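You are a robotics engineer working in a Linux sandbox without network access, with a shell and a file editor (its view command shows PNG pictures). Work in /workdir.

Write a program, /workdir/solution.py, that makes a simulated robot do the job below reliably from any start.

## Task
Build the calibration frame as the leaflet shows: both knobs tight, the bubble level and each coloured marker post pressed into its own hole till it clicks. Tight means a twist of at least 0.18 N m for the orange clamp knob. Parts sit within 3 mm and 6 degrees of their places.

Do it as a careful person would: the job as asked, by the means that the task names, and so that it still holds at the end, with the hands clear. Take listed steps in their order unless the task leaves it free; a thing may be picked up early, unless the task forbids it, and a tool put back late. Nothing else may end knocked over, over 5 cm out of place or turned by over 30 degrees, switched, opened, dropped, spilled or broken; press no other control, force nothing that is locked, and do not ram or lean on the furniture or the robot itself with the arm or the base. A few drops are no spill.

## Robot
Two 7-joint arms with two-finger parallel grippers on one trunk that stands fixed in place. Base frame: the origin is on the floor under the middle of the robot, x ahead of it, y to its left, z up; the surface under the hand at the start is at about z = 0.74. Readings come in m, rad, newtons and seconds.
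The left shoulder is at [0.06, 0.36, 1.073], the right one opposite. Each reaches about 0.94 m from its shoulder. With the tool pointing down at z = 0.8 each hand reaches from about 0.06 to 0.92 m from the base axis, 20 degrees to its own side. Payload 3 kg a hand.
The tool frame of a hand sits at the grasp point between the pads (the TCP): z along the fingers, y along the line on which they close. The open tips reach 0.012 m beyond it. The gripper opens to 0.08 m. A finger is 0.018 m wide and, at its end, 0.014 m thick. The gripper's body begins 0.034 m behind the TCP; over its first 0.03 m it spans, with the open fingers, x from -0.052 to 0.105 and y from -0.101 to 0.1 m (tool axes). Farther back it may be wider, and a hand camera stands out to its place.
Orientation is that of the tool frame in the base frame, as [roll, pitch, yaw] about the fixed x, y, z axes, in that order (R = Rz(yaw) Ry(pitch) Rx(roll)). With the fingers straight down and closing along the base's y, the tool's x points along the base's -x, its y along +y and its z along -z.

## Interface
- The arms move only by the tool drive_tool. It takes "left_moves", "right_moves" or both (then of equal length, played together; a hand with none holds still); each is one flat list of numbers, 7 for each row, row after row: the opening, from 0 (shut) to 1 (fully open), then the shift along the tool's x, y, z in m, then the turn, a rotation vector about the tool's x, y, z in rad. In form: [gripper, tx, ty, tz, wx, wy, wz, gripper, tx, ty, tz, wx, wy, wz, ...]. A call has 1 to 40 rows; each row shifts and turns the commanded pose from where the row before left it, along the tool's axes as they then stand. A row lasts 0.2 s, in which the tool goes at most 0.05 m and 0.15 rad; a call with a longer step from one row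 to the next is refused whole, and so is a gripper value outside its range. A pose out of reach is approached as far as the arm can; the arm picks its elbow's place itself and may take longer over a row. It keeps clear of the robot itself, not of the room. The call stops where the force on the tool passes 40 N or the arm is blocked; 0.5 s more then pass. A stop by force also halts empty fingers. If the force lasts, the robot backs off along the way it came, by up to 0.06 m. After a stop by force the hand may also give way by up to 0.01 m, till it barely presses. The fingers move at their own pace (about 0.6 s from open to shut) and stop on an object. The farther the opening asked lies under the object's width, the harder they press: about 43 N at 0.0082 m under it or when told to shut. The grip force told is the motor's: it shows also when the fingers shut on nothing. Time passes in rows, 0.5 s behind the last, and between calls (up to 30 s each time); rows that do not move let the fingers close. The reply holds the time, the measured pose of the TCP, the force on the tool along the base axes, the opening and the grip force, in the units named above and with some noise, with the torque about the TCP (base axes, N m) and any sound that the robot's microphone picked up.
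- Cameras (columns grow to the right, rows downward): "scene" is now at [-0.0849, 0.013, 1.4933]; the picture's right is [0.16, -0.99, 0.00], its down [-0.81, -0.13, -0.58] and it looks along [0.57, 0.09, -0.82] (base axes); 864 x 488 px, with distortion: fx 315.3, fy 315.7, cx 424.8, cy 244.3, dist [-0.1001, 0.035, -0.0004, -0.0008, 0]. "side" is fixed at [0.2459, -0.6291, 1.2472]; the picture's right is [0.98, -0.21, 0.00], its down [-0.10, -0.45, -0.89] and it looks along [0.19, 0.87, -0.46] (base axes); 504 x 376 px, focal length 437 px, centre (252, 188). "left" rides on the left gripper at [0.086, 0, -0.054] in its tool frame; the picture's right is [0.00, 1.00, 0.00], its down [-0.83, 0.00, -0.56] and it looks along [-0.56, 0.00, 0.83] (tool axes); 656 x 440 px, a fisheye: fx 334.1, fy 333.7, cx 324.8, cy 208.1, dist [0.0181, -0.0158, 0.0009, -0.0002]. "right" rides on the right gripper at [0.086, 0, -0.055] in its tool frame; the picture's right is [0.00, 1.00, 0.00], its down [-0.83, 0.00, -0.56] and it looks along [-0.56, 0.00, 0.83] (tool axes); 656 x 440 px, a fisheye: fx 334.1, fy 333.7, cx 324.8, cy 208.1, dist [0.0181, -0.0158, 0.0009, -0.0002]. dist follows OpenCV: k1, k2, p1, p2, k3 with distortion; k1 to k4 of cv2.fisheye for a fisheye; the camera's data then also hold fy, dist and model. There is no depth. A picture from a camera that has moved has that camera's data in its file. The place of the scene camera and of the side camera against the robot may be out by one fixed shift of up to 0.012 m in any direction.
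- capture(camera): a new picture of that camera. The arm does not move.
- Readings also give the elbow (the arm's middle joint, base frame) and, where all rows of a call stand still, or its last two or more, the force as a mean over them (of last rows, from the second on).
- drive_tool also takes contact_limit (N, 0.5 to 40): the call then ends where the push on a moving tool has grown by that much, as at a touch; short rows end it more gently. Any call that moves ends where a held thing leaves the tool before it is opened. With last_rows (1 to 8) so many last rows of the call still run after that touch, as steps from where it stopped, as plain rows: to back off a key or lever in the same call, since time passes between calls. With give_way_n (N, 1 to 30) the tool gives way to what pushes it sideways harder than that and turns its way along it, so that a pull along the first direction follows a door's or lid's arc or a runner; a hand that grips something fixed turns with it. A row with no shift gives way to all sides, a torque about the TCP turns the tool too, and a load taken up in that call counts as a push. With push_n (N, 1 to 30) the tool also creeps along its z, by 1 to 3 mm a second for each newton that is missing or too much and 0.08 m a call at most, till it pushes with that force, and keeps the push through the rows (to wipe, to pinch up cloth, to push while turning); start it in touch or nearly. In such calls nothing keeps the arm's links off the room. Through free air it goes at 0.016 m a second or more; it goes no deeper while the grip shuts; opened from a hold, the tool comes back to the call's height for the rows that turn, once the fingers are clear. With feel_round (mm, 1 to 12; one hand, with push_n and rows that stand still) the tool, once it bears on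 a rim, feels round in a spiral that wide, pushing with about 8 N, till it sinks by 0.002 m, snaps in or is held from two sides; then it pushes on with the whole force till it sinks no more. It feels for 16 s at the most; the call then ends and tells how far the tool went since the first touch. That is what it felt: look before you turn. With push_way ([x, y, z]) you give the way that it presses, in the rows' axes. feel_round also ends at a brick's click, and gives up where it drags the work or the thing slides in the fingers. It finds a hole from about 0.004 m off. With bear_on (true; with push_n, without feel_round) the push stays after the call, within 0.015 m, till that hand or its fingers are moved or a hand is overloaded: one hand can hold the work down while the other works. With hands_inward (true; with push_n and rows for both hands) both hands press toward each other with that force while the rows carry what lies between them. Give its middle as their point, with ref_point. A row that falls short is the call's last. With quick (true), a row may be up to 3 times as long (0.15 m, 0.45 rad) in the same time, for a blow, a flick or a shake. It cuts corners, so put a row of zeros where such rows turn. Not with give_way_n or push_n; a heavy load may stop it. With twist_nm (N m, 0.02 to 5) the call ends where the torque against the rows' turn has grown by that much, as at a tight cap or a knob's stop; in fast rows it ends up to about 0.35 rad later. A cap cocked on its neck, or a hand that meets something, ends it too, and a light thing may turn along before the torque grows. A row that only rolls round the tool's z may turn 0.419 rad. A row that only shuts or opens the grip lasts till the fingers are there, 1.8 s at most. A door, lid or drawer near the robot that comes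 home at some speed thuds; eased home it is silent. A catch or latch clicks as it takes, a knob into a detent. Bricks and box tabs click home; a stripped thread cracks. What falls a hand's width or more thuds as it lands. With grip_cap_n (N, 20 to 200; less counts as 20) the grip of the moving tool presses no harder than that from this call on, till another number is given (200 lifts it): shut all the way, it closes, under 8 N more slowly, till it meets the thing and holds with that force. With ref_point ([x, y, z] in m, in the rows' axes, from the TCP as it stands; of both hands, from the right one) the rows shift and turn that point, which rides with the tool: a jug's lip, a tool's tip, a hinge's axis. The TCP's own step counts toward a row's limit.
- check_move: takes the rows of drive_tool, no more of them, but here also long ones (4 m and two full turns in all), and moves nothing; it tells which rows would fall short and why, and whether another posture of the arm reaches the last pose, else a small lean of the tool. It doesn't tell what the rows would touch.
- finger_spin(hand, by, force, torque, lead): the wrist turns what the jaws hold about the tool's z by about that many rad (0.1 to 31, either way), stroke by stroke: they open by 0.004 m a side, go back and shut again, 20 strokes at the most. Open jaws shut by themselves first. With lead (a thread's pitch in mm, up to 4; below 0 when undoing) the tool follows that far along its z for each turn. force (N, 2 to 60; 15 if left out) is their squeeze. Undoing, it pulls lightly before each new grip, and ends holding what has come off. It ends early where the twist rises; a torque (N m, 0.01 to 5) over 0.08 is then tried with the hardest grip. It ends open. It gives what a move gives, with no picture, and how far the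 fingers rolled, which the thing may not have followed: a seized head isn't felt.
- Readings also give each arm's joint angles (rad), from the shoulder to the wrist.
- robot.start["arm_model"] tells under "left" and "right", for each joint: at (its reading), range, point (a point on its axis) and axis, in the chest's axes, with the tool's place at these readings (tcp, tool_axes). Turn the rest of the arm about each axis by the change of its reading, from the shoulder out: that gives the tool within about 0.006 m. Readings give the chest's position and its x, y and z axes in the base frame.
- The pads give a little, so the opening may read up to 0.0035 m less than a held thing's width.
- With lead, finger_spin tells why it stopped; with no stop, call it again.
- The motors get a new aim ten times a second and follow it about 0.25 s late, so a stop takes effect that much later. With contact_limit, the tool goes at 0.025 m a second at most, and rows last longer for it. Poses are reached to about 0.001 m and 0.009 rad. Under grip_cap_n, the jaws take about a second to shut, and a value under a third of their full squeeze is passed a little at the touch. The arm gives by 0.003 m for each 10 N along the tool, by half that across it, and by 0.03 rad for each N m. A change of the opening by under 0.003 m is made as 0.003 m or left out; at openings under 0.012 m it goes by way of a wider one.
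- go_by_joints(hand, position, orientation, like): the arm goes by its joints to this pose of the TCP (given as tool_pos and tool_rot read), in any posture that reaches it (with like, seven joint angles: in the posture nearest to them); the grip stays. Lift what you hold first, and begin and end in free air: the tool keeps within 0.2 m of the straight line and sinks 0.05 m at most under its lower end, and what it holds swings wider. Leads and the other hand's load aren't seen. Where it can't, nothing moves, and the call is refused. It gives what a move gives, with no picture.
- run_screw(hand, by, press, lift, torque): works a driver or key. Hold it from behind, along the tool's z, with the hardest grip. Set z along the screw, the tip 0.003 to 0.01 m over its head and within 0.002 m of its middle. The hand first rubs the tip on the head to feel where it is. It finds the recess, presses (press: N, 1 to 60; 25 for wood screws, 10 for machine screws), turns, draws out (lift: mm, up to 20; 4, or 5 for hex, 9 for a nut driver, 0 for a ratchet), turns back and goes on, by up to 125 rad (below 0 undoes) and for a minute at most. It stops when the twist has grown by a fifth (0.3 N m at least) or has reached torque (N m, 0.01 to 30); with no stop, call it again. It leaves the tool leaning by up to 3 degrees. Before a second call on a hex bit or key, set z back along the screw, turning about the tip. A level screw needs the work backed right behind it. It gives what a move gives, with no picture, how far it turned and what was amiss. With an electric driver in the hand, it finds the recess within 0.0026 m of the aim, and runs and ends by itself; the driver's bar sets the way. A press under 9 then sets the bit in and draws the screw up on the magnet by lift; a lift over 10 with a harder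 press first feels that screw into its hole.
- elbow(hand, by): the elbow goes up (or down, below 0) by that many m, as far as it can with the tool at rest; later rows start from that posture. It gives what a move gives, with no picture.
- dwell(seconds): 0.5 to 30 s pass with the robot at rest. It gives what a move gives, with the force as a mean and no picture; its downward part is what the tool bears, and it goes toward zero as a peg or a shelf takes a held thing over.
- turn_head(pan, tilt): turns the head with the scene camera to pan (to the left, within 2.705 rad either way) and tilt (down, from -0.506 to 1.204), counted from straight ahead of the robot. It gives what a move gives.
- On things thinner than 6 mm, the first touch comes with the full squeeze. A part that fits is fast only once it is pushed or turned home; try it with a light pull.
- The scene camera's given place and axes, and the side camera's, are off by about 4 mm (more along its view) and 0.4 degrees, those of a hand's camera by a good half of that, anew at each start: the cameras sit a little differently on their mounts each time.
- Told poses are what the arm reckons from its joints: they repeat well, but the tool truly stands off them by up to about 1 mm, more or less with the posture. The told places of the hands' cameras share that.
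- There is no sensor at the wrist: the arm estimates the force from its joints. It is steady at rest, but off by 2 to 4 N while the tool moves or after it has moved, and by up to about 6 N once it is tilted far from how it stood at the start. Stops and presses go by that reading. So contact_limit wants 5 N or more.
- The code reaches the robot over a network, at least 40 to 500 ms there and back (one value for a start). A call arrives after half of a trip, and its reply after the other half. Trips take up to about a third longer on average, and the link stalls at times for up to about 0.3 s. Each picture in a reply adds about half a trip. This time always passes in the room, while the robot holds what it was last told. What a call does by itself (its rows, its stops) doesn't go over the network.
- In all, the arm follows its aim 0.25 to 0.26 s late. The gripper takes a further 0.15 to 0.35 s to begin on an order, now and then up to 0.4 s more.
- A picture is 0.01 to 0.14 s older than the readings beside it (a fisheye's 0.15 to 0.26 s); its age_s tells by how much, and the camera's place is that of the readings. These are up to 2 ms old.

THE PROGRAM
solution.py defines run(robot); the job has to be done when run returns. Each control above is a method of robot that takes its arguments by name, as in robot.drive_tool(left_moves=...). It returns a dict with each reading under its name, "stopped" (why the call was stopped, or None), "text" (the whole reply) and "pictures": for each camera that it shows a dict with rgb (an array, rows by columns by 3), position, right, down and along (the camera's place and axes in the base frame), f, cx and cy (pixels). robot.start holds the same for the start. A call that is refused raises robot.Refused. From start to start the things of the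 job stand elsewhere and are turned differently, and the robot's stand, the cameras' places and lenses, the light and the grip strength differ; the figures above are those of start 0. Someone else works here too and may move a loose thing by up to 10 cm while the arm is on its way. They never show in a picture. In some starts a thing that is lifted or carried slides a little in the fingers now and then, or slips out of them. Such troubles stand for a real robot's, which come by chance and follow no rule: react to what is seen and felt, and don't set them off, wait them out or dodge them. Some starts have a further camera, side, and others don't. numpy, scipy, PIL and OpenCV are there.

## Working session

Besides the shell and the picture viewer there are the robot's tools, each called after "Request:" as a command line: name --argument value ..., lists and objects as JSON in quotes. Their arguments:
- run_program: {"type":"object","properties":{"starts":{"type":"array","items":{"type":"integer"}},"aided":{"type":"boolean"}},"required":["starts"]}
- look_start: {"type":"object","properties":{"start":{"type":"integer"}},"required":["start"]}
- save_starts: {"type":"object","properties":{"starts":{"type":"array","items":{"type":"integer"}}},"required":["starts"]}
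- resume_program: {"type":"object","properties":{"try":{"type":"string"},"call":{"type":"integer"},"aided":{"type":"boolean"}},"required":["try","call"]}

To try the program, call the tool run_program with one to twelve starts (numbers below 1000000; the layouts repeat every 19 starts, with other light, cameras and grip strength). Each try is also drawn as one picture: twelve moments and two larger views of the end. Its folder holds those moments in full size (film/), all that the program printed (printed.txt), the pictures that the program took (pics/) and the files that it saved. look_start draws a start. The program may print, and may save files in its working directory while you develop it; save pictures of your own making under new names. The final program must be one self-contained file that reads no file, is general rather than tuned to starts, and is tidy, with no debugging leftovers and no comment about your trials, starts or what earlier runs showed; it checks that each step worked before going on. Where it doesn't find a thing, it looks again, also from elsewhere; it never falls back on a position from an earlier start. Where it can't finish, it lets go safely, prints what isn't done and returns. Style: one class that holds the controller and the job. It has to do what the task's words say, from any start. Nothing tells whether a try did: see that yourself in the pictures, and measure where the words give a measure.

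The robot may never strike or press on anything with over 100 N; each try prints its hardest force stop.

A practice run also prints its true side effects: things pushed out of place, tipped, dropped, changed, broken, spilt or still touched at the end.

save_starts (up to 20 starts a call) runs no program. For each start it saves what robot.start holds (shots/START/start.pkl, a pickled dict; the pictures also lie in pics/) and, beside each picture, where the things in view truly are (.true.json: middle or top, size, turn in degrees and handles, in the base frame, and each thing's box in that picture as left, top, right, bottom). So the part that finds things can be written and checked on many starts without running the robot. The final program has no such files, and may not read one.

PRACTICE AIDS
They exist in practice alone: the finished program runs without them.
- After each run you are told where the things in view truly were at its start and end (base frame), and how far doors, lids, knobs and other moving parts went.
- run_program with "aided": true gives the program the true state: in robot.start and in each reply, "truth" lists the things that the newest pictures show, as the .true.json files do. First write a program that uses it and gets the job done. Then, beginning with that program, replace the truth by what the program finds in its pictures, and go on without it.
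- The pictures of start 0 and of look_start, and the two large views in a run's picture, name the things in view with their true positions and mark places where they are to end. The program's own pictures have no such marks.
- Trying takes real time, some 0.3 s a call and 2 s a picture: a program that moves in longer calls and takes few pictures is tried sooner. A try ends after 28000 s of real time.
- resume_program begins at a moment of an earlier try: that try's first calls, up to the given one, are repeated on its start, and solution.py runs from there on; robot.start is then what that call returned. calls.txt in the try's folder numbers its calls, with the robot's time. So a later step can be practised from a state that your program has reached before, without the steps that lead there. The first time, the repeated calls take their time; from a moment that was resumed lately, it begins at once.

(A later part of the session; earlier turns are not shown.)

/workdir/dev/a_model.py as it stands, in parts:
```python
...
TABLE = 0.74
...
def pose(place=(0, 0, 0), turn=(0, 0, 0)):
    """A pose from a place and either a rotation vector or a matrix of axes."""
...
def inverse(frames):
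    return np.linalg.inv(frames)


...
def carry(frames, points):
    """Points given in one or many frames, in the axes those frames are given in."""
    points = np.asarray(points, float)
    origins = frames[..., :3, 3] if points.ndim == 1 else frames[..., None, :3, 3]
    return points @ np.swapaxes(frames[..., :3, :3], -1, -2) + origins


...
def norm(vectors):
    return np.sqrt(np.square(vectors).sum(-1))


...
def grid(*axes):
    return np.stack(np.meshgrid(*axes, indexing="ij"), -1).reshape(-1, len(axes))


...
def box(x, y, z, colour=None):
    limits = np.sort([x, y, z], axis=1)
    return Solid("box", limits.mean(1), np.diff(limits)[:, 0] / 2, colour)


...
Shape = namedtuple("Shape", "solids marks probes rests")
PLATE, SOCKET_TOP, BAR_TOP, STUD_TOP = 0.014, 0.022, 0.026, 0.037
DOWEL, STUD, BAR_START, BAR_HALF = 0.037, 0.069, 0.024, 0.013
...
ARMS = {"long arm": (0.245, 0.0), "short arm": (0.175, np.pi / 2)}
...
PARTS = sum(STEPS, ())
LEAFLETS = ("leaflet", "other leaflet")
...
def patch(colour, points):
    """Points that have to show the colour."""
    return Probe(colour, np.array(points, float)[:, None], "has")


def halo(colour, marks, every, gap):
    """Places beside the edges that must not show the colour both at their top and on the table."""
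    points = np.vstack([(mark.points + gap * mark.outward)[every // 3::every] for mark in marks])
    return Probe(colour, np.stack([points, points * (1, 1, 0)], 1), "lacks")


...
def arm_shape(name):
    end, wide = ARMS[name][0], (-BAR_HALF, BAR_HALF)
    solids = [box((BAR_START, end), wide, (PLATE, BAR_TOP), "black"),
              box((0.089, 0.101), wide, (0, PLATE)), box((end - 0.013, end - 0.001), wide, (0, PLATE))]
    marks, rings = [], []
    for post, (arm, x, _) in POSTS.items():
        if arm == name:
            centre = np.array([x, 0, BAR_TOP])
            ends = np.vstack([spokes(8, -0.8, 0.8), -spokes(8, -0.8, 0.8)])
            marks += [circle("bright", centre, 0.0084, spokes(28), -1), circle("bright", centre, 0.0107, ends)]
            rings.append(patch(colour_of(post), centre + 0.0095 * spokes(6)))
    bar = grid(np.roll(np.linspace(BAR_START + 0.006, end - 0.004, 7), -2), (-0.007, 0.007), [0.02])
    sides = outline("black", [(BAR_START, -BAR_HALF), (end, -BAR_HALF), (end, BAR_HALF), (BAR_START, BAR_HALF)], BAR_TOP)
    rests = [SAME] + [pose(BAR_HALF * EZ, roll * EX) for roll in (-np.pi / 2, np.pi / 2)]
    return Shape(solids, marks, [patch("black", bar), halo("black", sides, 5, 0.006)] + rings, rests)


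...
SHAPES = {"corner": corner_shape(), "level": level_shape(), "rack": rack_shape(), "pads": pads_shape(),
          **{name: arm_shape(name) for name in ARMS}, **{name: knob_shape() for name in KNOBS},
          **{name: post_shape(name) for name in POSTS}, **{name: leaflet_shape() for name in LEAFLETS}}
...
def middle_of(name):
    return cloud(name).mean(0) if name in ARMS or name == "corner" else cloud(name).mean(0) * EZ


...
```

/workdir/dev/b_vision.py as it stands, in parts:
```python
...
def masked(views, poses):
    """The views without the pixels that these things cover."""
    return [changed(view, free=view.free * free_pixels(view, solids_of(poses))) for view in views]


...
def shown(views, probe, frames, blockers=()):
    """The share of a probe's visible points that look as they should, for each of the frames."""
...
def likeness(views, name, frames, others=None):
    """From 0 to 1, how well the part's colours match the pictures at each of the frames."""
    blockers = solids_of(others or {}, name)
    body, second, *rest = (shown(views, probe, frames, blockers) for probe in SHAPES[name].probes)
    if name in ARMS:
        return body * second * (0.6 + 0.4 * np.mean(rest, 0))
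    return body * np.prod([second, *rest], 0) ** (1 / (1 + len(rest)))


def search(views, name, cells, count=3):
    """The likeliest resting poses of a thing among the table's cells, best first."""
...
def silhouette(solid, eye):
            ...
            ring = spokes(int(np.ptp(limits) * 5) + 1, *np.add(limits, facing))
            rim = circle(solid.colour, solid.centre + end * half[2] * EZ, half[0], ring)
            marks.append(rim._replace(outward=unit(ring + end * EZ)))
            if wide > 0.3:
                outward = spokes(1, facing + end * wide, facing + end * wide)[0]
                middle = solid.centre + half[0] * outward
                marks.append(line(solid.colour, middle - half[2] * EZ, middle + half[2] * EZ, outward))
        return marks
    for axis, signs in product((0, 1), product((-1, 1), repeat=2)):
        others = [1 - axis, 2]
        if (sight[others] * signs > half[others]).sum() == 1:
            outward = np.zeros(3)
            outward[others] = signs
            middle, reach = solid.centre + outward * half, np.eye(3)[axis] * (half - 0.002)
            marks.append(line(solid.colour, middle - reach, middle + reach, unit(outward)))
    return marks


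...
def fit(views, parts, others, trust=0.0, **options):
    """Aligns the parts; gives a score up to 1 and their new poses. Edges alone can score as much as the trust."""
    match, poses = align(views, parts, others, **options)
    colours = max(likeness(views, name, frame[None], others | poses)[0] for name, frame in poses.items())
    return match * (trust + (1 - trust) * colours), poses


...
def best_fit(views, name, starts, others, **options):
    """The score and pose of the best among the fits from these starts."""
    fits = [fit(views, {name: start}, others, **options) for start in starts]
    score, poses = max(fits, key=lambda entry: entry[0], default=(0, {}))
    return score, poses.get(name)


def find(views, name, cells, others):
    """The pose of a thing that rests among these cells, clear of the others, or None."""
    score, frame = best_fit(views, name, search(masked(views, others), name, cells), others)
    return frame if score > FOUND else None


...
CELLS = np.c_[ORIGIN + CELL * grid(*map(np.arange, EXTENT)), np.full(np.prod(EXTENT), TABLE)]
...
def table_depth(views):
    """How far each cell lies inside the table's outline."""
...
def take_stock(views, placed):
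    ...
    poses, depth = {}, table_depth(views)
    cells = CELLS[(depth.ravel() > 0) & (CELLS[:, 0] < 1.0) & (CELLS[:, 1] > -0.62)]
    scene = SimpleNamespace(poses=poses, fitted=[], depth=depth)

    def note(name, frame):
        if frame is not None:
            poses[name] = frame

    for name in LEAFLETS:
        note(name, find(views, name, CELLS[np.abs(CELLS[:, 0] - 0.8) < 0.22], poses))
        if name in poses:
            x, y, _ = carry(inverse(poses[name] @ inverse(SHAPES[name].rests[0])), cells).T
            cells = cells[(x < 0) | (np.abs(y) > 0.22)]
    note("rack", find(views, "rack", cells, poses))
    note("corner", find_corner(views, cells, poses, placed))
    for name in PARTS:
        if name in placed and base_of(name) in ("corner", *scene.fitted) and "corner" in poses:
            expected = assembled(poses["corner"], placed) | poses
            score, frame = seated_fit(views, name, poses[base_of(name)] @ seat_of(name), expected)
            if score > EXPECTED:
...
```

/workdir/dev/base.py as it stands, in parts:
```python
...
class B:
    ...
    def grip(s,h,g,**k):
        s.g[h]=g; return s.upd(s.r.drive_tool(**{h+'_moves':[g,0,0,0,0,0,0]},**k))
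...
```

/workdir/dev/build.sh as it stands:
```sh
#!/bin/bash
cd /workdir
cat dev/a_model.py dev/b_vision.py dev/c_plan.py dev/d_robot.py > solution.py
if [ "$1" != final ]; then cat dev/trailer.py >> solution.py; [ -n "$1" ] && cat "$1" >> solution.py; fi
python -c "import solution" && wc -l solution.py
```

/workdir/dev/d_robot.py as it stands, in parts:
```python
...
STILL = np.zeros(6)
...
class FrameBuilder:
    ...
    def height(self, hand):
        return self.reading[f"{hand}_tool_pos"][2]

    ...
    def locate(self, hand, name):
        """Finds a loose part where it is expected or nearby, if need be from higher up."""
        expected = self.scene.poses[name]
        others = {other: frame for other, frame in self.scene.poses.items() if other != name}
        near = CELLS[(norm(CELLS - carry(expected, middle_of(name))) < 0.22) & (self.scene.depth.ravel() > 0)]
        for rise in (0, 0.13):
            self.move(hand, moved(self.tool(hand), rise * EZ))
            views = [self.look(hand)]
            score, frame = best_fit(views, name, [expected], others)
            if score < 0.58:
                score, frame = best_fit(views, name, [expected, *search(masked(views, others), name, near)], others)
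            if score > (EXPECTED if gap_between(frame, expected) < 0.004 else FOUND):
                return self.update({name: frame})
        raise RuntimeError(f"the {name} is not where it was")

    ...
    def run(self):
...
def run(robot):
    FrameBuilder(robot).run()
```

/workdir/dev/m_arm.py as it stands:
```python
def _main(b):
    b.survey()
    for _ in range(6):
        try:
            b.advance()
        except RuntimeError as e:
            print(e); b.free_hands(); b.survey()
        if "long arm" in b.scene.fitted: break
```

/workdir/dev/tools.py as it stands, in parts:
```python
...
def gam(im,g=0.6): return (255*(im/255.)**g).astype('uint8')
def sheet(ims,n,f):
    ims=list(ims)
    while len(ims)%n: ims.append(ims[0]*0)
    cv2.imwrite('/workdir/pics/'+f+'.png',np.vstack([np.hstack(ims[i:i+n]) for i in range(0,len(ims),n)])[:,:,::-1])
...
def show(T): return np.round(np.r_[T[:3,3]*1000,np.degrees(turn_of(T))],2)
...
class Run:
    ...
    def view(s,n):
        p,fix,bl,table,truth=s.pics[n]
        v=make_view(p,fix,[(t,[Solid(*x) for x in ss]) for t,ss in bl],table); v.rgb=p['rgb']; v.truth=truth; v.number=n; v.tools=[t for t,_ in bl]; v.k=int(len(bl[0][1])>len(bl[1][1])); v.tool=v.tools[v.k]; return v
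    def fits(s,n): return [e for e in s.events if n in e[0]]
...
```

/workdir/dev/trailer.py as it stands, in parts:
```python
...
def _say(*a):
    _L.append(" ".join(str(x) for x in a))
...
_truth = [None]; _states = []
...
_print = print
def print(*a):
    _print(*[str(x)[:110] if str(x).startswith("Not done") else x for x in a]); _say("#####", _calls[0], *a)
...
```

```bash
cd /workdir; cat > dev/t27.py <<'E'
# re-run recorded single-view fits on arms with the current model: TAGs
exec(open('/workdir/dev/tools.py').read())
for tag in sys.argv[1:]:
    r=Run(tag); out=[]
    for ns,parts,others,a,k,res in r.events:
        if 'tool' in k or not set(parts)&set(ARMS) or res[0]<0.5: continue
        s,p=fit([r.view(n) for n in ns],parts,others,*a,**k); n=[x for x in parts if x in ARMS][0]
        out.append((s-res[0],*(1000*(inverse(res[1][n])@p[n]@pose((0.13,0,0)))[:2,3]-(130,0))))
    out=np.array(out); print(tag,len(out),'mean',out.mean(0).round(2),'sd',out.std(0).round(2),'min',out.min(0).round(2),'max',out.max(0).round(2))
E
python - <<'E'
def sub(f,a,b):
    s=open(f).read(); assert s.count(a)==1,(f,a,s.count(a)); open(f,'w').write(s.replace(a,b))
a='dev/a_model.py'; b='dev/b_vision.py'; d='dev/d_robot.py'
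sub(b,'''    for name in LEAFLETS:
        note(name, find(views, name, CELLS[np.abs(CELLS[:, 0] - 0.8) < 0.22], poses))
        if name in poses:
''','''    back = CELLS[np.abs(CELLS[:, 0] - 0.8) < 0.22]
    for name in LEAFLETS:
        note(name, find(views, name, back, poses))
        if name in poses:
            back = back[norm(back - poses[name][:3, 3]) > 0.35]
''')
sub(a,'''    solids = [box((BAR_START, end), wide, (PLATE, BAR_TOP), "black"),
              box((0.089, 0.101), wide, (0, PLATE)), box((end - 0.013, end - 0.001), wide, (0, PLATE))]
''','''    feet = (0.095, end - 0.007)
    solids = [box((BAR_START, end), wide, (PLATE, BAR_TOP), "black")]
    solids += [box((x - 0.006, x + 0.006), wide, (0, PLATE), "black") for x in feet]
''')
sub(a,'''    return Shape(solids, marks, [patch("black", bar), halo("black", sides, 5, 0.006)] + rings, rests)''',
'''    probes = [patch("black", bar), halo("black", sides, 5, 0.006), patch("black", grid(feet, (-0.007, 0.007), [0.006]))]
    return Shape(solids, marks, probes + rings, rests)''')
sub(b,'''        return body * second * (0.6 + 0.4 * np.mean(rest, 0))''','''        return np.sqrt(body * rest[0]) * second * (0.6 + 0.4 * np.mean(rest[1:], 0))''')
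sub(b,'''    for axis, signs in product((0, 1), product((-1, 1), repeat=2)):
        others = [1 - axis, 2]
''','''    for axis, signs in product(range(3), product((-1, 1), repeat=2)):
        others = [axis - 1, axis - 2]
''')
E
python dev/t27.py 033_start1 033_start4 033_start8 033_start12 033_start14 033_start15 033_start16
python - <<'E'
exec(open('/workdir/dev/tools.py').read())
r=Run('034_start13')
for n in (20,21,22,23):
    v=r.view(n); e=r.fits(20)[0]; T=e[1]['long arm']; others=e[2]
    near=CELLS[norm(CELLS-carry(T,middle_of('long arm')))<0.22]
    for st in [T,*search(masked([v],others),'long arm',near)]:
        s,f=best_fit([v],'long arm',[st],others); print(n,'%.2f'%s,show(f),[round(float(shown([v],p,f[None])[0]),2) for p in SHAPES['long arm'].probes])
E
```

```text
033_start1 36 mean [-0.01 -0.01  0.  ] sd [0.04 0.06 0.03] min [-0.13 -0.3  -0.06] max [0.06 0.1  0.09]
033_start4 42 mean [ 0.04 -0.01  0.01] sd [0.04 0.06 0.03] min [-0.05 -0.3  -0.04] max [0.1  0.17 0.1 ]
033_start8 44 mean [ 0.02 -0.01 -0.01] sd [0.04 0.06 0.06] min [-0.13 -0.35 -0.36] max [0.08 0.04 0.1 ]
033_start12 51 mean [ 0.    0.05 -0.01] sd [0.08 0.41 0.03] min [-0.21 -0.22 -0.14] max [0.1  2.92 0.04]
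033_start14 40 mean [ 0.02 -0.01 -0.  ] sd [0.04 0.04 0.03] min [-0.06 -0.17 -0.08] max [0.09 0.09 0.05]
033_start15 35 mean [ 0. -0.  0.] sd [0.03 0.03 0.04] min [-0.07 -0.12 -0.09] max [0.06 0.07 0.1 ]
033_start16 39 mean [ 0.01 -0.04 -0.02] sd [0.02 0.12 0.07] min [-0.05 -0.57 -0.39] max [0.07 0.02 0.06]
20 0.45 [ 825.63  417.25  752.62   -2.44 -126.15  126.08] [0.92, 0.8, 0.92, 0.05, 0.03, 0.03]
20 0.32 [ 688.08  422.64  753.     -2.46 -126.15  126.15] [0.84, 0.78, 0.85, 0.25, 0.25, 0.25]
20 0.23 [ 799.04  404.34  752.99    5.49 -124.7  -124.69] [0.61, 0.85, 0.85, 0.53, 0.25, 0.07]
20 0.26 [ 792.08  461.4   753.01  -27.78  111.66 -111.66] [0.69, 0.84, 0.92, 0.34, 0.56, 0.03]
21 0.48 [ 826.01  416.92  752.64   -2.48 -126.12  126.07] [0.92, 0.85, 0.92, 0.03, 0.03, 0.03]
21 0.48 [ 826.03  416.91  752.97   -2.51 -126.12  126.12] [0.92, 0.85, 0.92, 0.03, 0.03, 0.03]
21 0.32 [677.75 377.8  753.    15.26 119.53 119.53] [0.82, 0.76, 0.85, 0.25, 0.5, 0.25]
21 0.46 [ 682.99  422.8   753.     -2.36 -126.2   126.2 ] [0.84, 0.78, 0.85, 0.25, 0.25, 0.25]
22 0.40 [ 826.1   417.4   752.73   -2.44 -126.17  126.12] [0.92, 0.72, 0.92, 0.03, 0.03, 0.03]
22 0.41 [635.78 424.63 753.03  89.99  -1.69  -1.69] [0.88, 0.73, 0.85, 0.04, 0.12, 0.25]
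22 0.40 [ 825.96  417.4   753.03   -2.47 -126.16  126.16] [0.92, 0.71, 0.92, 0.03, 0.03, 0.03]
22 0.22 [640.31 392.11 752.99 -90.    -1.26   1.25] [0.48, 0.73, 0.85, 0.04, 0.33, 0.25]
23 0.44 [ 825.69  417.2   752.62   -2.44 -126.13  126.08] [0.91, 0.77, 0.85, 0.06, 0.03, 0.25]
23 0.44 [ 825.19  417.21  752.98   -2.49 -126.12  126.13] [0.91, 0.77, 0.85, 0.09, 0.03, 0.25]
23 0.13 [799.5  374.88 752.99   9.14 122.86 122.86] [0.64, 0.91, 0.31, 0.21, 0.03, 0.25]
23 0.22 [ 709.98  422.1   753.     -2.16 -126.29  126.29] [0.84, 0.88, 0.28, 0.25, 0.25, 0.25]
```

```bash
cd /workdir; python - <<'E'
exec(open('/workdir/dev/tools.py').read())
for tag,ns in (('033_start13',(0,13,25,35,45)),):
  r=Run(tag)
  for n in ns:
    vs=[r.view(k) for k in range(n,n+10)]; others={k:v for k,v in r.scene['poses'].items() if k in LEAFLETS or k=='rack'}
    cells=CELLS[(table_depth(vs).ravel()>0)&(CELLS[:,0]<1)&(CELLS[:,1]>-0.62)]
    for name in ARMS:
      for st in search(masked(vs,others),name,cells):
        s,f=best_fit(vs,name,[st],others); print(n,name,'%.2f'%s,show(f),[round(float(shown(vs,p,f[None])[0]),2) for p in SHAPES[name].probes])
E
```

```text
0 long arm 0.80 [820.27 413.19 739.67   0.04   0.01 172.7 ] [0.94, 0.91, 0.95, 0.8, 0.86, 0.81]
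0 long arm 0.52 [818.23 390.62 753.07  10.34 122.19 122.17] [0.88, 0.92, 0.95, 0.54, 0.36, 0.6]
0 long arm 0.31 [ 824.47  431.23  753.03   -7.1  -123.88  123.89] [0.9, 0.81, 0.92, 0.28, 0.12, 0.14]
0 short arm 0.77 [699.34 342.72 739.9    0.     0.   176.19] [0.93, 0.92, 0.98, 0.76, 0.81]
0 short arm 0.44 [699.21 324.51 752.97   4.7  125.13 125.11] [0.91, 0.9, 0.96, 0.57, 0.62]
0 short arm 0.32 [ 701.65  360.69  753.05   -2.67 -126.05  126.07] [0.94, 0.84, 0.98, 0.19, 0.13]
13 long arm 0.68 [ 825.63  417.01  752.71   -2.36 -126.15  126.16] [0.95, 0.85, 0.98, 0.73, 0.4, 0.56]
13 long arm 0.26 [409.18 562.51 752.86 -69.46  68.91 -68.93] [0.97, 0.77, 0.97, 0.2, 0.43, 0.01]
13 long arm 0.36 [823.52 377.08 752.79   2.52 126.17 126.14] [0.96, 0.85, 0.43, 0.2, 0.09, 0.16]
13 short arm 0.79 [702.43 341.67 739.81   0.05   0.02 176.2 ] [0.93, 0.85, 0.94, 0.98, 0.98]
13 short arm 0.43 [701.76 328.16 752.92   4.37 125.29 125.25] [0.92, 0.73, 0.96, 0.48, 0.47]
13 short arm 0.32 [720.99 340.36 739.93   0.05   0.01 176.17] [0.82, 0.83, 0.95, 0.27, 0.26]
25 long arm 0.77 [ 825.14  416.84  753.07   -2.4  -126.14  126.15] [0.94, 0.97, 0.96, 0.67, 0.49, 0.64]
25 long arm 0.41 [822.64 376.66 753.02   2.66 126.07 126.08] [0.93, 0.99, 0.47, 0.23, 0.1, 0.3]
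25 long arm 0.36 [822.33 388.   739.94  -0.04   0.02 174.98] [0.82, 0.99, 0.84, 0.11, 0.2, 0.1]
25 short arm 0.82 [520.15 300.61 740.05   0.     0.    89.69] [0.96, 0.98, 0.96, 0.7, 0.65]
25 short arm 0.82 [520.15 300.6  740.05   0.     0.    89.69] [0.96, 0.98, 0.96, 0.7, 0.65]
25 short arm 0.60 [506.91 301.1  753.21  69.42  69.11  69.04] [0.94, 0.95, 0.95, 0.27, 0.24]
35 long arm 0.76 [ 825.65  416.95  752.69   -2.38 -126.15  126.16] [0.96, 0.95, 0.99, 0.69, 0.35, 0.59]
35 long arm 0.44 [823.69 377.05 752.66   2.51 126.17 126.16] [0.96, 0.99, 0.48, 0.19, 0.06, 0.2]
35 long arm 0.32 [822.43 389.28 740.07  -0.12   0.04 175.77] [0.79, 0.97, 0.84, 0.1, 0.17, 0.13]
35 short arm 0.83 [519.89 300.63 739.94   0.03  -0.    89.55] [0.97, 0.93, 0.98, 0.84, 0.76]
35 short arm 0.46 [506.36 300.88 753.15  69.55  68.89  68.84] [0.94, 0.81, 0.92, 0.39, 0.3]
35 short arm 0.83 [519.89 300.62 739.95   0.03  -0.    89.55] [0.97, 0.93, 0.98, 0.84, 0.76]
45 long arm 0.79 [ 825.74  416.96  752.63   -2.36 -126.18  126.14] [0.95, 0.97, 0.98, 0.77, 0.4, 0.62]
45 long arm 0.44 [823.64 376.93 752.67   2.57 126.14 126.12] [0.96, 0.99, 0.46, 0.24, 0.1, 0.18]
45 long arm 0.32 [823.91 393.85 739.89  -0.01   0.03 177.49] [0.76, 0.99, 0.83, 0.11, 0.21, 0.11]
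45 short arm 0.84 [520.78 300.49 739.89   0.02  -0.02  89.81] [0.96, 0.91, 0.9, 0.98, 0.97]
45 short arm 0.41 [506.36 300.69 753.11  69.53  68.88  68.85] [0.94, 0.77, 0.91, 0.21, 0.21]
45 short arm 0.39 [520.62 281.95 739.97   0.01  -0.01  89.77] [0.81, 0.86, 0.98, 0.33, 0.33]
```

```bash
cd /workdir; python - <<'E'
def sub(f,a,b):
    s=open(f).read(); assert s.count(a)==1,(f,a,s.count(a)); open(f,'w').write(s.replace(a,b))
d='dev/d_robot.py'
sub(d,'''                score, frame = best_fit(views, name, [expected, *search(masked(views, others), name, near)], others)
''','''                elsewhere = best_fit(views, name, search(masked(views, others), name, near), others)
                score, frame = elsewhere if elsewhere[0] > score + 0.1 else (score, frame)
''')
E
dev/build.sh dev/m_arm.py
```

```text
1836 solution.py
```

Request:
resume_program --try "033_start13" --call 75 --aided true

```text
start 13: the program ran to its end; ended at 409 s after 110 calls; force stops 0; side effects: none; picture: runs/035_start13/film.png
truly, at the start (base frame, m): steel corner piece middle [0.596, 0.149, 0.758], turned -162.0 degrees; long frame arm middle [0.69, 0.429, 0.753], turned 173.0 degrees; short frame arm middle [0.603, 0.348, 0.753], turned 176.0 degrees; orange clamp knob middle [0.556, 0.035, 0.746], turned 131.0 degrees; orange clamp knob middle [0.63, -0.04, 0.746], turned -28.0 degrees; bubble level middle [0.673, 0.019, 0.75], turned -30.0 degrees; yellow marker post middle [0.831, -0.182, 0.748], turned 55.0 degrees; red marker post middle [0.597, -0.18, 0.791], turned 180.0 degrees; green marker post middle [0.644, -0.243, 0.748], turned -167.0 degrees; blue marker post middle [0.693, -0.18, 0.797], turned 180.0 degrees; white marker post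 middle [0.741, -0.18, 0.785], turned 180.0 degrees; calibration frame leaflet middle [0.842, 0.09, 0.873], turned -98.0 degrees; white spacer middle [0.545, -0.475, 0.753], turned -90.0 degrees
truly, at the end (base frame, m): steel corner piece middle [0.542, 0.214, 0.758], turned -60.0 degrees; long frame arm middle [0.567, 0.108, 0.753], turned -60.0 degrees; short frame arm middle [0.603, 0.348, 0.753], turned 176.0 degrees; orange clamp knob middle [0.556, 0.035, 0.746], turned 131.0 degrees; orange clamp knob middle [0.63, -0.04, 0.746], turned -28.0 degrees; bubble level middle [0.673, 0.019, 0.75], turned -30.0 degrees; yellow marker post middle [0.831, -0.182, 0.748], turned 55.0 degrees; red marker post middle [0.597, -0.18, 0.791], turned 180.0 degrees; green marker post middle [0.644, -0.243, 0.748], turned -167.0 degrees; blue marker post middle [0.693, -0.18, 0.797], turned 180.0 degrees; white marker post middle [0.741, -0.18, 0.785], turned 180.0 degrees; calibration frame leaflet middle [0.842, 0.09, 0.873], turned -98.0 degrees
calls 110 pics 17 sim 408 real 214 cpu 60 asides 1
```

```bash
cd /workdir; cut -c1-190 runs/035_start13/log.txt | head -60
```

```text
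0 166s survey()
37 241s set_aside(long arm)
37 241s  take(long arm,plan(7.2 left right w0.011999999999999999))
      fit p10 long a 0.42 [0.9, 0.1, -0.0] [0.0, 0.0, -0.1]
      fit p10 long a 0.29 [-0.0, 2.4, -0.0] [-0.0, 0.0, 4.1]
      fit p10 long a 0.26 [0.7, -3.5, 0.0] [-0.0, -0.0, 1.2]
      fit p10 long a 0.37 [-5.3, -0.5, -0.0] [-0.0, 0.0, 3.1]
45    lower(left,0.7567,0.0050) -> 0.0000  z=16.7 F=[0.1, 0.5, 1.0] o=26.2 g=0.1
47   close_on(left,<[657.5, 403.8, 756.7] y178 t0>,.) -> None  z=16.9 F=[1.0, -0.1, 1.2] o=12.2 g=24.8
48 289s   hand_over()
      held p11 long arm 0.67 [1.2, -0.1, -0.8] [-0.0, -0.3, 0.1]
60    measure_load(.,.) -> 0.0024 
73 336s  put_down(<[760.0, -340.0, 740.0] y180 t0>,plan(7.2 left right w0.011999999999999999))
80   lower(right,0.7675) -> 0.0009  z=28.4 F=[1.0, -0.4, 2.5] o=25.8 g=25.1
      fit p13 long a 0.83 [0.4, 1.2, -0.0] [-0.0, 0.0, 0.1]
84 358s take(long arm,plan(0.5 right right w0.026))
      fit p14 long a 0.63 [0.7, -0.7, -0.0] [0.0, 0.1, 0.0]
93   lower(right,0.7677,0.0050) -> -0.0006  z=27.1 F=[-0.7, -1.5, 0.9] o=39.9 g=0.0
95  close_on(right,<[683.0, -339.3, 767.7] y-180 t0>,.) -> None  z=27.3 F=[-1.2, -1.2, 0.6] o=25.8 g=24.9
96 380s fit_held(long arm)
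      held p15 long arm 0.70 [-0.4, -1.6, 1.0] [0.0, -3.9, -0.1]
100  measure_load(.) -> 0.0077 
      fit p15 corner 0.81 [0.2, 0.8, -0.1] [-0.1, -0.0, -0.0]
106  lower(right,0.7672) -> 0.0002  z=27.4 F=[-1.0, 2.3, 2.7] o=25.8 g=25.0
108 407s  confirm(long arm,right)
      fit p16 corner+long a 0.78 [-0.4, 0.1, 0.2] [0.0, 0.0, -0.4]
      fit p16 long a 0.64 [0.0, -0.0, 0.1] [0.0, 0.0, 0.0]
```

```bash
cd /workdir; cat > dev/m_chaos.py <<'E'
SETBACKS = 25
def _main(b, chances=dict(corner=0.3, arm=0.6, knob=0.7, level=1.0, post=0.35)):
    rng = np.random.default_rng(int(b.reading['left_tool_pos'][0] * 1e4 + b.reading['right_tool_pos'][1] * 1e7) % 2 ** 31)
    todo = {n: int(rng.integers(1, 16)) for n in ("corner", *PARTS) if rng.random() < chances[n.split()[-1]]}
    old = b.play
    def play(hand, rows, **options):
        load = b.load
        if load and load.hand == hand and load.name in todo and b.height(hand) > TABLE + 0.028 and np.abs(np.array(rows)[:, 1:]).max() > 0.006:
            k = todo[load.name]
            if len(rows) > k or options:
                k = 0 if options else k
                del todo[load.name]
                wide = load.grip.width + 0.016
                rows = list(rows[:k]) + [(wide, *r[1:]) for r in rows[k:k + 3] if not options] + [(wide, *STILL)] * 3 + [(0, *STILL)]
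                try: return old(hand, rows)
                finally: _say("CHAOS", load.name, "z", round(b.height(hand) - TABLE, 3))
            todo[load.name] = k - len(rows)
        return old(hand, rows, **options)
    b.play = play
    survey = b.survey; last = []
    def checked():
        marks = [l.split(" ", 2)[2] for l in _L if l.startswith("#####")][-3:]
        if len(marks) == 3 and len(set(marks)) == 1 and "slipped" not in marks[0]: raise KeyError("stuck: " + marks[0])
        survey()
        _say("   truth", [(t["name"][:9], t["centre"], t["tilt"]) for t in _truth[0] if t["tilt"] > 4 and not ("post" in t["name"] and 85 < t["tilt"] < 91) and "leaflet" not in t["name"]])
    b.survey = checked
    try: b.run()
    except KeyError as e: _print(e)
E
dev/build.sh dev/m_chaos.py
```

```text
1856 solution.py
```

Request:
run_program --starts '[17,18,19,21,22,24,25,26]' --aided true

```text
start 17: the program ran to its end; ended at 968 s after 515 calls; force stops 0; side effects: none; picture: runs/036_start17/film.png
truly, at the start (base frame, m): steel corner piece middle [0.537, -0.048, 0.758], turned 51.0 degrees; long frame arm middle [0.629, 0.3, 0.753], turned -98.0 degrees; short frame arm middle [0.53, 0.246, 0.753], turned -76.0 degrees; orange clamp knob middle [0.372, -0.075, 0.746], turned -137.0 degrees; orange clamp knob middle [0.574, -0.464, 0.746], turned -163.0 degrees; bubble level middle [0.496, -0.199, 0.75], turned 56.0 degrees; yellow marker post middle [0.661, -0.101, 0.748], turned 84.0 degrees; red marker post middle [0.497, -0.33, 0.791], turned 180.0 degrees; green marker post middle [0.411, -0.179, 0.748], turned 9.0 degrees; blue marker post middle [0.593, -0.33, 0.797], turned 180.0 degrees; white marker post middle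 [0.641, -0.33, 0.785], turned 180.0 degrees; calibration frame leaflet middle [0.84, 0.042, 0.873], turned -101.0 degrees; white spacer middle [0.445, -0.625, 0.753], turned -90.0 degrees
truly, at the end (base frame, m): steel corner piece middle [0.518, -0.063, 0.758], turned 60.0 degrees; long frame arm middle [0.596, 0.011, 0.753], turned 60.0 degrees; short frame arm middle [0.443, -0.055, 0.753], turned 150.0 degrees; orange clamp knob middle [0.564, -0.045, 0.778], turned -107.0 degrees; orange clamp knob middle [0.574, -0.464, 0.746], turned -163.0 degrees; bubble level middle [0.496, -0.199, 0.75], turned 56.0 degrees; yellow marker post middle [0.661, -0.101, 0.748], turned 84.0 degrees; red marker post middle [0.497, -0.33, 0.791], turned 180.0 degrees; green marker post middle [0.411, -0.179, 0.748], turned 9.0 degrees; blue marker post middle [0.593, -0.33, 0.797], turned 180.0 degrees; white marker post middle [0.641, -0.33, 0.785], turned 180.0 degrees; white spacer middle [0.445, -0.625, 0.753], turned -90.0 degrees; white spacer middle [0.445, -0.68, 0.753], turned -90.0 degrees; battery pack middle [0.535, -0.65, 0.751], turned -90.0 degrees
Setback: the corner slipped out of the fingers.
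Setback: the corner slipped out of the fingers.
Setback: the corner slipped out of the fingers.
Setback: the long arm slipped out of the fingers.
Setback: the short arm slipped out of the fingers.
Setback: the first knob slipped out of the fingers.
Setback: the second knob is not to be seen.
Setback: the second knob is not to be seen.
Setback: the second knob is not to be seen.
'stuck: Setback: the second knob is not to be seen.'
calls 515 pics 105 sim 968 real 1044 cpu 260 asides 0

start 18: the program ran to its end; ended at 698 s after 324 calls; force stops 0; side effects: none; picture: runs/036_start18/film.png
truly, at the start (base frame, m): steel corner piece middle [0.571, 0.084, 0.758], turned 7.0 degrees; long frame arm middle [0.661, 0.411, 0.753], turned -170.0 degrees; short frame arm middle [0.735, 0.221, 0.753], turned -33.0 degrees; orange clamp knob middle [0.465, -0.081, 0.746], turned -126.0 degrees; orange clamp knob middle [0.775, -0.015, 0.746], turned 54.0 degrees; bubble level middle [0.495, -0.269, 0.75], turned -123.0 degrees; yellow marker post middle [0.66, -0.19, 0.748], turned 161.0 degrees; red marker post middle [0.547, -0.23, 0.791], turned 180.0 degrees; green marker post middle [0.67, -0.061, 0.748], turned 55.0 degrees; blue marker post middle [0.643, -0.23, 0.797], turned 180.0 degrees; white marker post middle [0.691, -0.23, 0.785], turned 180.0 degrees; white spacer middle [0.495, -0.525, 0.753], turned -90.0 degrees; battery pack middle [0.585, -0.55, 0.751], turned -90.0 degrees
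truly, at the end (base frame, m): steel corner piece middle [0.553, 0.018, 0.758], turned 105.0 degrees; long frame arm middle [0.556, 0.126, 0.753], turned 105.0 degrees; short frame arm middle [0.56, 0.004, 0.771], turned -120.0 degrees; orange clamp knob middle [0.465, -0.081, 0.746], turned -126.0 degrees; orange clamp knob middle [0.775, -0.015, 0.746], turned 54.0 degrees; bubble level middle [0.495, -0.269, 0.75], turned -123.0 degrees; yellow marker post middle [0.66, -0.19, 0.748], turned 161.0 degrees; red marker post middle [0.547, -0.23, 0.791], turned 180.0 degrees; green marker post middle [0.67, -0.061, 0.748], turned 55.0 degrees; blue marker post middle [0.643, -0.23, 0.797], turned 180.0 degrees; white marker post middle [0.691, -0.23, 0.785], turned 180.0 degrees; white spacer middle [0.495, -0.525, 0.753], turned -90.0 degrees; white spacer middle [0.495, -0.58, 0.753], turned -90.0 degrees
Setback: the corner slipped out of the fingers.
Setback: the long arm slipped out of the fingers.
Setback: the short arm slipped out of the fingers.
Setback: the short arm is not to be seen.
Setback: the short arm is not to be seen.
Setback: the short arm is not to be seen.
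'stuck: Setback: the short arm is not to be seen.'
calls 324 pics 68 sim 698 real 822 cpu 190 asides 1

start 19: the program ran to its end; ended at 698 s after 368 calls; force stops 0; side effects: none; picture: runs/036_start19/film.png
truly, at the start (base frame, m): steel corner piece middle [0.472, 0.091, 0.758], turned -19.0 degrees; long frame arm middle [0.497, 0.421, 0.753], turned -169.0 degrees; short frame arm middle [0.581, 0.203, 0.753], turned 93.0 degrees; orange clamp knob middle [0.638, -0.062, 0.746], turned -18.0 degrees; orange clamp knob middle [0.433, 0.245, 0.746], turned 123.0 degrees; bubble level middle [0.559, -0.128, 0.75], turned 56.0 degrees; yellow marker post middle [0.47, -0.094, 0.748], turned -140.0 degrees; red marker post middle [0.447, -0.18, 0.791], turned 180.0 degrees; green marker post middle [0.333, -0.087, 0.748], turned 146.0 degrees; blue marker post middle [0.543, -0.18, 0.797], turned 180.0 degrees; white marker post middle [0.591, -0.18, 0.785], turned 180.0 degrees; calibration frame leaflet middle [0.829, 0.103, 0.873], turned -92.0 degrees
truly, at the end (base frame, m): steel corner piece middle [0.425, 0.149, 0.758], turned -90.0 degrees; long frame arm middle [0.395, 0.045, 0.753], turned -90.0 degrees; short frame arm middle [0.494, 0.179, 0.753], turned 0.0 degrees; orange clamp knob middle [0.395, 0.11, 0.778], turned -1.0 degrees; orange clamp knob middle [0.433, 0.245, 0.746], turned 123.0 degrees; bubble level middle [0.559, -0.128, 0.75], turned 56.0 degrees; yellow marker post middle [0.47, -0.094, 0.748], turned -140.0 degrees; red marker post middle [0.447, -0.18, 0.791], turned 180.0 degrees; green marker post middle [0.333, -0.087, 0.748], turned 146.0 degrees; blue marker post middle [0.543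, -0.18, 0.797], turned 180.0 degrees; white marker post middle [0.591, -0.18, 0.785], turned 180.0 degrees; white spacer middle [0.395, -0.53, 0.753], turned -90.0 degrees; white spacer middle [0.395, -0.475, 0.753], turned -90.0 degrees; battery pack middle [0.485, -0.5, 0.751], turned -90.0 degrees; gear motor middle [0.485, -0.623, 0.752], turned 90.0 degrees; motor board middle [0.575, -0.5, 0.749], turned -90.0 degrees
Setback: the long arm slipped out of the fingers.
Setback: the corner slipped out of the fingers.
Setback: the first knob slipped out of the fingers.
Setback: the second knob is not to be seen.
Setback: the second knob is not to be seen.
Setback: the second knob is not to be seen.
'stuck: Setback: the second knob is not to be seen.'
calls 368 pics 73 sim 698 real 824 cpu 189 asides 0

start 21: the program ran to its end; ended at 499 s after 246 calls; force stops 0; side effects: none; picture: runs/036_start21/film.png
truly, at the start (base frame, m): steel corner piece middle [0.632, 0.019, 0.758], turned -174.0 degrees; long frame arm middle [0.672, 0.282, 0.753], turned 60.0 degrees; short frame arm middle [0.505, 0.021, 0.753], turned 100.0 degrees; orange clamp knob middle [0.524, 0.234, 0.746], turned 82.0 degrees; orange clamp knob middle [0.786, 0.149, 0.746], turned -162.0 degrees; bubble level middle [0.834, -0.157, 0.75], turned 131.0 degrees; yellow marker post middle [0.583, -0.136, 0.748], turned 20.0 degrees; red marker post middle [0.597, -0.28, 0.791], turned 180.0 degrees; green marker post middle [0.573, -0.38, 0.748], turned -121.0 degrees; blue marker post middle [0.693, -0.28, 0.797], turned 180.0 degrees; white marker post middle [0.741, -0.28, 0.785], turned 180.0 degrees; calibration frame leaflet middle [0.942, 0.106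, 0.873], turned -89.0 degrees; white spacer middle [0.545, -0.575, 0.753], turned -90.0 degrees; white spacer middle [0.545, -0.63, 0.753], turned -90.0 degrees; battery pack middle [0.635, -0.6, 0.751], turned -90.0 degrees
truly, at the end (base frame, m): steel corner piece middle [0.593, -0.018, 0.758], turned 120.0 degrees; long frame arm middle [0.569, 0.088, 0.753], turned 120.0 degrees; short frame arm middle [0.548, -0.079, 0.753], turned -151.0 degrees; orange clamp knob middle [0.524, 0.234, 0.746], turned 82.0 degrees; orange clamp knob middle [0.601, 0.031, 0.778], turned -178.0 degrees; bubble level middle [0.834, -0.157, 0.75], turned 131.0 degrees; yellow marker post middle [0.583, -0.136, 0.748], turned 20.0 degrees; red marker post middle [0.597, -0.28, 0.791], turned 180.0 degrees; green marker post middle [0.573, -0.38, 0.748], turned -121.0 degrees; blue marker post middle [0.693, -0.28, 0.797], turned 180.0 degrees; white marker post middle [0.741, -0.28, 0.785], turned 180.0 degrees; white spacer middle [0.545, -0.575, 0.753], turned -90.0 degrees; white spacer middle [0.545, -0.63, 0.753], turned -90.0 degrees
Setback: the first knob slipped out of the fingers.
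Setback: the second knob is not to be seen.
Setback: the second knob is not to be seen.
Setback: the second knob is not to be seen.
'stuck: Setback: the second knob is not to be seen.'
calls 246 pics 50 sim 498 real 670 cpu 135 asides 0

start 22: the program ran to its end; ended at 467 s after 221 calls; force stops 0; side effects: none; picture: runs/036_start22/film.png
truly, at the start (base frame, m): steel corner piece middle [0.752, 0.173, 0.758], turned -118.0 degrees; long frame arm middle [0.769, 0.538, 0.753], turned 156.0 degrees; short frame arm middle [0.71, 0.359, 0.753], turned -53.0 degrees; orange clamp knob middle [0.619, 0.198, 0.746], turned 14.0 degrees; orange clamp knob middle [0.659, 0.04, 0.746], turned -3.0 degrees; bubble level middle [0.788, 0.053, 0.75], turned -86.0 degrees; yellow marker post middle [0.753, -0.093, 0.748], turned 166.0 degrees; red marker post middle [0.647, -0.13, 0.791], turned 180.0 degrees; green marker post middle [0.546, 0.237, 0.748], turned 132.0 degrees; blue marker post middle [0.743, -0.13, 0.797], turned 180.0 degrees; white marker post middle [0.791, -0.13, 0.785], turned 180.0 degrees; white spacer middle [0.595, -0.425, 0.753], turned -90.0 degrees; battery pack middle [0.685, -0.45, 0.751], turned -90.0 degrees; motor board middle [0.775, -0.45, 0.749], turned -90.0 degrees; white spacer middle [0.595, -0.48, 0.753], turned -90.0 degrees; gear motor middle [0.685, -0.573, 0.752], turned 90.0 degrees
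truly, at the end (base frame, m): steel corner piece middle [0.69, 0.139, 0.758], turned -119.0 degrees; long frame arm middle [0.652, 0.285, 0.766], turned -156.0 degrees; short frame arm middle [0.71, 0.359, 0.753], turned -53.0 degrees; orange clamp knob middle [0.619, 0.198, 0.746], turned 14.0 degrees; orange clamp knob middle [0.659, 0.04, 0.746], turned -3.0 degrees; bubble level middle [0.788, 0.053, 0.75], turned -86.0 degrees; yellow marker post middle [0.753, -0.093, 0.748], turned 166.0 degrees; red marker post middle [0.647, -0.13, 0.791], turned 180.0 degrees; green marker post middle [0.542, 0.229, 0.748], turned -3.0 degrees; blue marker post middle [0.743, -0.13, 0.797], turned 180.0 degrees; white marker post middle [0.791, -0.13, 0.785], turned 180.0 degrees
Setback: the corner slipped out of the fingers.
Setback: the long arm slipped out of the fingers.
Setback: the long arm is not to be seen.
Setback: the long arm is not to be seen.
Setback: the long arm is not to be seen.
'stuck: Setback: the long arm is not to be seen.'
calls 221 pics 52 sim 467 real 681 cpu 165 asides 0

start 24: the program ran to its end; ended at 986 s after 538 calls; force stops 0; side effects: none; picture: runs/036_start24/film.png
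truly, at the start (base frame, m): steel corner piece middle [0.657, 0.186, 0.758], turned -172.0 degrees; long frame arm middle [0.505, 0.391, 0.753], turned 174.0 degrees; short frame arm middle [0.615, 0.306, 0.753], turned 163.0 degrees; orange clamp knob middle [0.573, -0.12, 0.746], turned -9.0 degrees; orange clamp knob middle [0.463, 0.039, 0.746], turned -74.0 degrees; bubble level middle [0.394, 0.069, 0.75], turned 7.0 degrees; yellow marker post middle [0.45, -0.055, 0.748], turned 42.0 degrees; red marker post middle [0.497, -0.18, 0.791], turned 180.0 degrees; green marker post middle [0.54, 0.063, 0.748], turned -31.0 degrees; blue marker post middle [0.593, -0.18, 0.797], turned 180.0 degrees; white marker post middle [0.641, -0.18, 0.785], turned 180.0 degrees; calibration frame leaflet middle [0.855, 0.116, 0.873], turned -96.0 degrees
truly, at the end (base frame, m): steel corner piece middle [0.623, 0.059, 0.758], turned 134.0 degrees; long frame arm middle [0.573, 0.156, 0.753], turned 134.0 degrees; short frame arm middle [0.594, -0.01, 0.753], turned -136.0 degrees; orange clamp knob middle [0.617, 0.108, 0.777], turned -78.0 degrees; orange clamp knob middle [0.616, 0.011, 0.778], turned -30.0 degrees; bubble level middle [0.394, 0.069, 0.75], turned 7.0 degrees; yellow marker post middle [0.45, -0.055, 0.748], turned 42.0 degrees; red marker post middle [0.497, -0.18, 0.791], turned 180.0 degrees; green marker post middle [0.54, 0.063, 0.748], turned -31.0 degrees; blue marker post middle [0.593, -0.18, 0.797], turned 180.0 degrees; white marker post middle [0.641, -0.18, 0.785], turned 180.0 degrees; white spacer middle [0.445, -0.53, 0.753], turned -90.0 degrees; white spacer middle [0.445, -0.475, 0.753], turned -90.0 degrees; battery pack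 middle [0.535, -0.5, 0.751], turned -90.0 degrees; gear motor middle [0.535, -0.623, 0.752], turned 90.0 degrees
Setback: the corner slipped out of the fingers.
Setback: the corner slipped out of the fingers.
Setback: the long arm slipped out of the fingers.
Setback: the short arm slipped out of the fingers.
Setback: the second knob slipped out of the fingers.
Setback: the second knob is not to be seen.
Setback: the second knob is not to be seen.
Setback: the second knob is not to be seen.
'stuck: Setback: the second knob is not to be seen.'
calls 538 pics 101 sim 986 real 1091 cpu 247 asides 3

start 25: the program ran to its end; ended at 1957 s after 1110 calls; force stops 0; side effects: none; picture: runs/036_start25/film.png
truly, at the start (base frame, m): steel corner piece middle [0.639, 0.14, 0.758], turned -51.0 degrees; long frame arm middle [0.776, 0.391, 0.753], turned 52.0 degrees; short frame arm middle [0.804, 0.185, 0.753], turned 123.0 degrees; orange clamp knob middle [0.699, -0.051, 0.746], turned -180.0 degrees; orange clamp knob middle [0.815, -0.099, 0.746], turned 84.0 degrees; bubble level middle [0.678, 0.015, 0.75], turned 127.0 degrees; yellow marker post middle [0.71, -0.171, 0.748], turned 155.0 degrees; red marker post middle [0.647, -0.23, 0.791], turned 180.0 degrees; green marker post middle [0.838, 0.054, 0.748], turned 93.0 degrees; blue marker post middle [0.743, -0.23, 0.797], turned -180.0 degrees; white marker post middle [0.791, -0.23, 0.785], turned -180.0 degrees; white spacer middle [0.595, -0.58, 0.753], turned -90.0 degrees; gear motor middle [0.685, -0.673, 0.752], turned 90.0 degrees; white spacer middle [0.595, -0.525, 0.753], turned -90.0 degrees; rover chassis middle [0.731, -0.85, 0.797], turned -90.0 degrees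; battery pack middle [0.685, -0.55, 0.751], turned -90.0 degrees
truly, at the end (base frame, m): steel corner piece middle [0.585, 0.161, 0.759], turned -75.0 degrees; long frame arm middle [0.582, 0.052, 0.753], turned -75.0 degrees; short frame arm middle [0.644, 0.207, 0.753], turned 14.0 degrees; orange clamp knob middle [0.615, 0.2, 0.772], turned -170.0 degrees; orange clamp knob middle [0.565, 0.116, 0.772], turned 26.0 degrees; bubble level middle [0.548, 0.182, 0.764], turned 82.0 degrees; yellow marker post middle [0.592, 0.013, 0.791], turned -73.0 degrees; red marker post middle [0.701, 0.222, 0.803], turned 89.0 degrees; green marker post middle [0.662, 0.212, 0.785], turned 72.0 degrees; blue marker post middle [0.606, -0.038, 0.809], turned -151.0 degrees; white marker post middle [0.58, 0.061, 0.797], turned -165.0 degrees
Setback: the long arm slipped out of the fingers.
Setback: the short arm slipped out of the fingers.
Setback: the short arm slipped out of the fingers.
Setback: the short arm slipped out of the fingers.
Setback: the level slipped out of the fingers.
Setback: the green post slipped out of the fingers.
Setback: the green post slipped out of the fingers.
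calls 1110 pics 152 sim 1956 real 2204 cpu 253 asides 6

start 26: the program ran to its end; ended at 531 s after 240 calls; force stops 0; side effects: none; picture: runs/036_start26/film.png
truly, at the start (base frame, m): steel corner piece middle [0.605, 0.124, 0.758], turned 84.0 degrees; long frame arm middle [0.574, 0.416, 0.753], turned -150.0 degrees; short frame arm middle [0.628, 0.257, 0.753], turned 4.0 degrees; orange clamp knob middle [0.5, 0.16, 0.746], turned 52.0 degrees; orange clamp knob middle [0.647, -0.046, 0.746], turned 85.0 degrees; bubble level middle [0.437, -0.258, 0.75], turned -63.0 degrees; yellow marker post middle [0.488, 0.077, 0.748], turned -16.0 degrees; red marker post middle [0.547, -0.18, 0.791], turned 180.0 degrees; green marker post middle [0.556, -0.018, 0.748], turned 32.0 degrees; blue marker post middle [0.643, -0.18, 0.797], turned -180.0 degrees; white marker post middle [0.691, -0.18, 0.785], turned -180.0 degrees; calibration frame leaflet middle [0.892, 0.189, 0.873], turned -80.0 degrees; white spacer middle [0.495, -0.475, 0.753], turned -90.0 degrees; battery pack middle [0.585, -0.5, 0.751], turned -90.0 degrees; motor board middle [0.675, -0.5, 0.749], turned -90.0 degrees
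truly, at the end (base frame, m): steel corner piece middle [0.588, 0.119, 0.758], turned -45.0 degrees; long frame arm middle [0.575, 0.272, 0.756], turned -118.0 degrees; short frame arm middle [0.627, 0.257, 0.755], turned 6.0 degrees; orange clamp knob middle [0.5, 0.16, 0.746], turned 52.0 degrees; orange clamp knob middle [0.647, -0.046, 0.746], turned 85.0 degrees; bubble level middle [0.437, -0.258, 0.75], turned -63.0 degrees; yellow marker post middle [0.488, 0.077, 0.748], turned -16.0 degrees; red marker post middle [0.547, -0.18, 0.791], turned 180.0 degrees; green marker post middle [0.556, -0.018, 0.748], turned 32.0 degrees; blue marker post middle [0.643, -0.18, 0.797], turned -180.0 degrees; white marker post middle [0.691, -0.18, 0.785], turned -180.0 degrees; white spacer middle [0.495, -0.53, 0.753], turned -90.0 degrees; white spacer middle [0.495, -0.475, 0.753], turned -90.0 degrees
Setback: the corner slipped out of the fingers.
Setback: the long arm slipped out of the fingers.
Setback: the short arm is not to be seen.
Setback: the short arm is not to be seen.
Setback: the short arm is not to be seen.
'stuck: Setback: the short arm is not to be seen.'
calls 240 pics 54 sim 531 real 668 cpu 168 asides 0
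```

```bash
cd /workdir; grep -H "CHAOS\|truth" runs/036_*/log.txt | cut -c6-200 | uniq | grep -v "truth \[\]"; python - <<'E'
exec(open('/workdir/dev/tools.py').read())
ims=[]
for n in (18,22,26):
    r=Run('036_start%d'%n); N=len(r.pics)
    for k in (N-9,N-7): ims.append(np.ascontiguousarray(gam(r.pics[k][0]['rgb'])[::-1,::-1]))
sheet(ims,2,'v')
E
```

```text
036_start17/log.txt:CHAOS long arm z 0.072
036_start17/log.txt:CHAOS short arm z 0.072
036_start17/log.txt:CHAOS first knob z 0.069
036_start18/log.txt:CHAOS corner z 0.046
036_start18/log.txt:CHAOS long arm z 0.075
036_start18/log.txt:CHAOS short arm z 0.081
036_start18/log.txt:   truth [('short fra', [0.56, 0.004, 0.771], 20)]
036_start19/log.txt:   truth [('gear moto', [0.485, -0.623, 0.752], 90)]
036_start19/log.txt:CHAOS long arm z 0.081
036_start19/log.txt:   truth [('gear moto', [0.485, -0.623, 0.752], 90)]
036_start19/log.txt:CHAOS corner z 0.043
036_start19/log.txt:   truth [('gear moto', [0.485, -0.623, 0.752], 90)]
036_start19/log.txt:CHAOS first knob z 0.071
036_start19/log.txt:   truth [('gear moto', [0.485, -0.623, 0.752], 90)]
036_start21/log.txt:CHAOS first knob z 0.07
036_start22/log.txt:CHAOS corner z 0.046
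036_start22/log.txt:CHAOS long arm z 0.079
036_start24/log.txt:   truth [('gear moto', [0.535, -0.623, 0.752], 90)]
036_start24/log.txt:CHAOS corner z 0.045
036_start24/log.txt:   truth [('gear moto', [0.535, -0.623, 0.752], 90)]
036_start24/log.txt:CHAOS long arm z 0.079
036_start24/log.txt:   truth [('gear moto', [0.535, -0.623, 0.752], 90)]
036_start24/log.txt:CHAOS short arm z 0.07
036_start24/log.txt:   truth [('gear moto', [0.535, -0.623, 0.752], 90)]
036_start24/log.txt:CHAOS second knob z 0.069
036_start24/log.txt:   truth [('gear moto', [0.535, -0.623, 0.752], 90)]
036_start25/log.txt:CHAOS long arm z 0.081
036_start25/log.txt:CHAOS level z 0.08
036_start25/log.txt:CHAOS green post z 0.033
036_start26/log.txt:CHAOS corner z 0.044
036_start26/log.txt:CHAOS long arm z 0.082
036_start26/log.txt:   truth [('long fram', [0.575, 0.272, 0.756], 14), ('short fra', [0.627, 0.257, 0.755], 12)]
```

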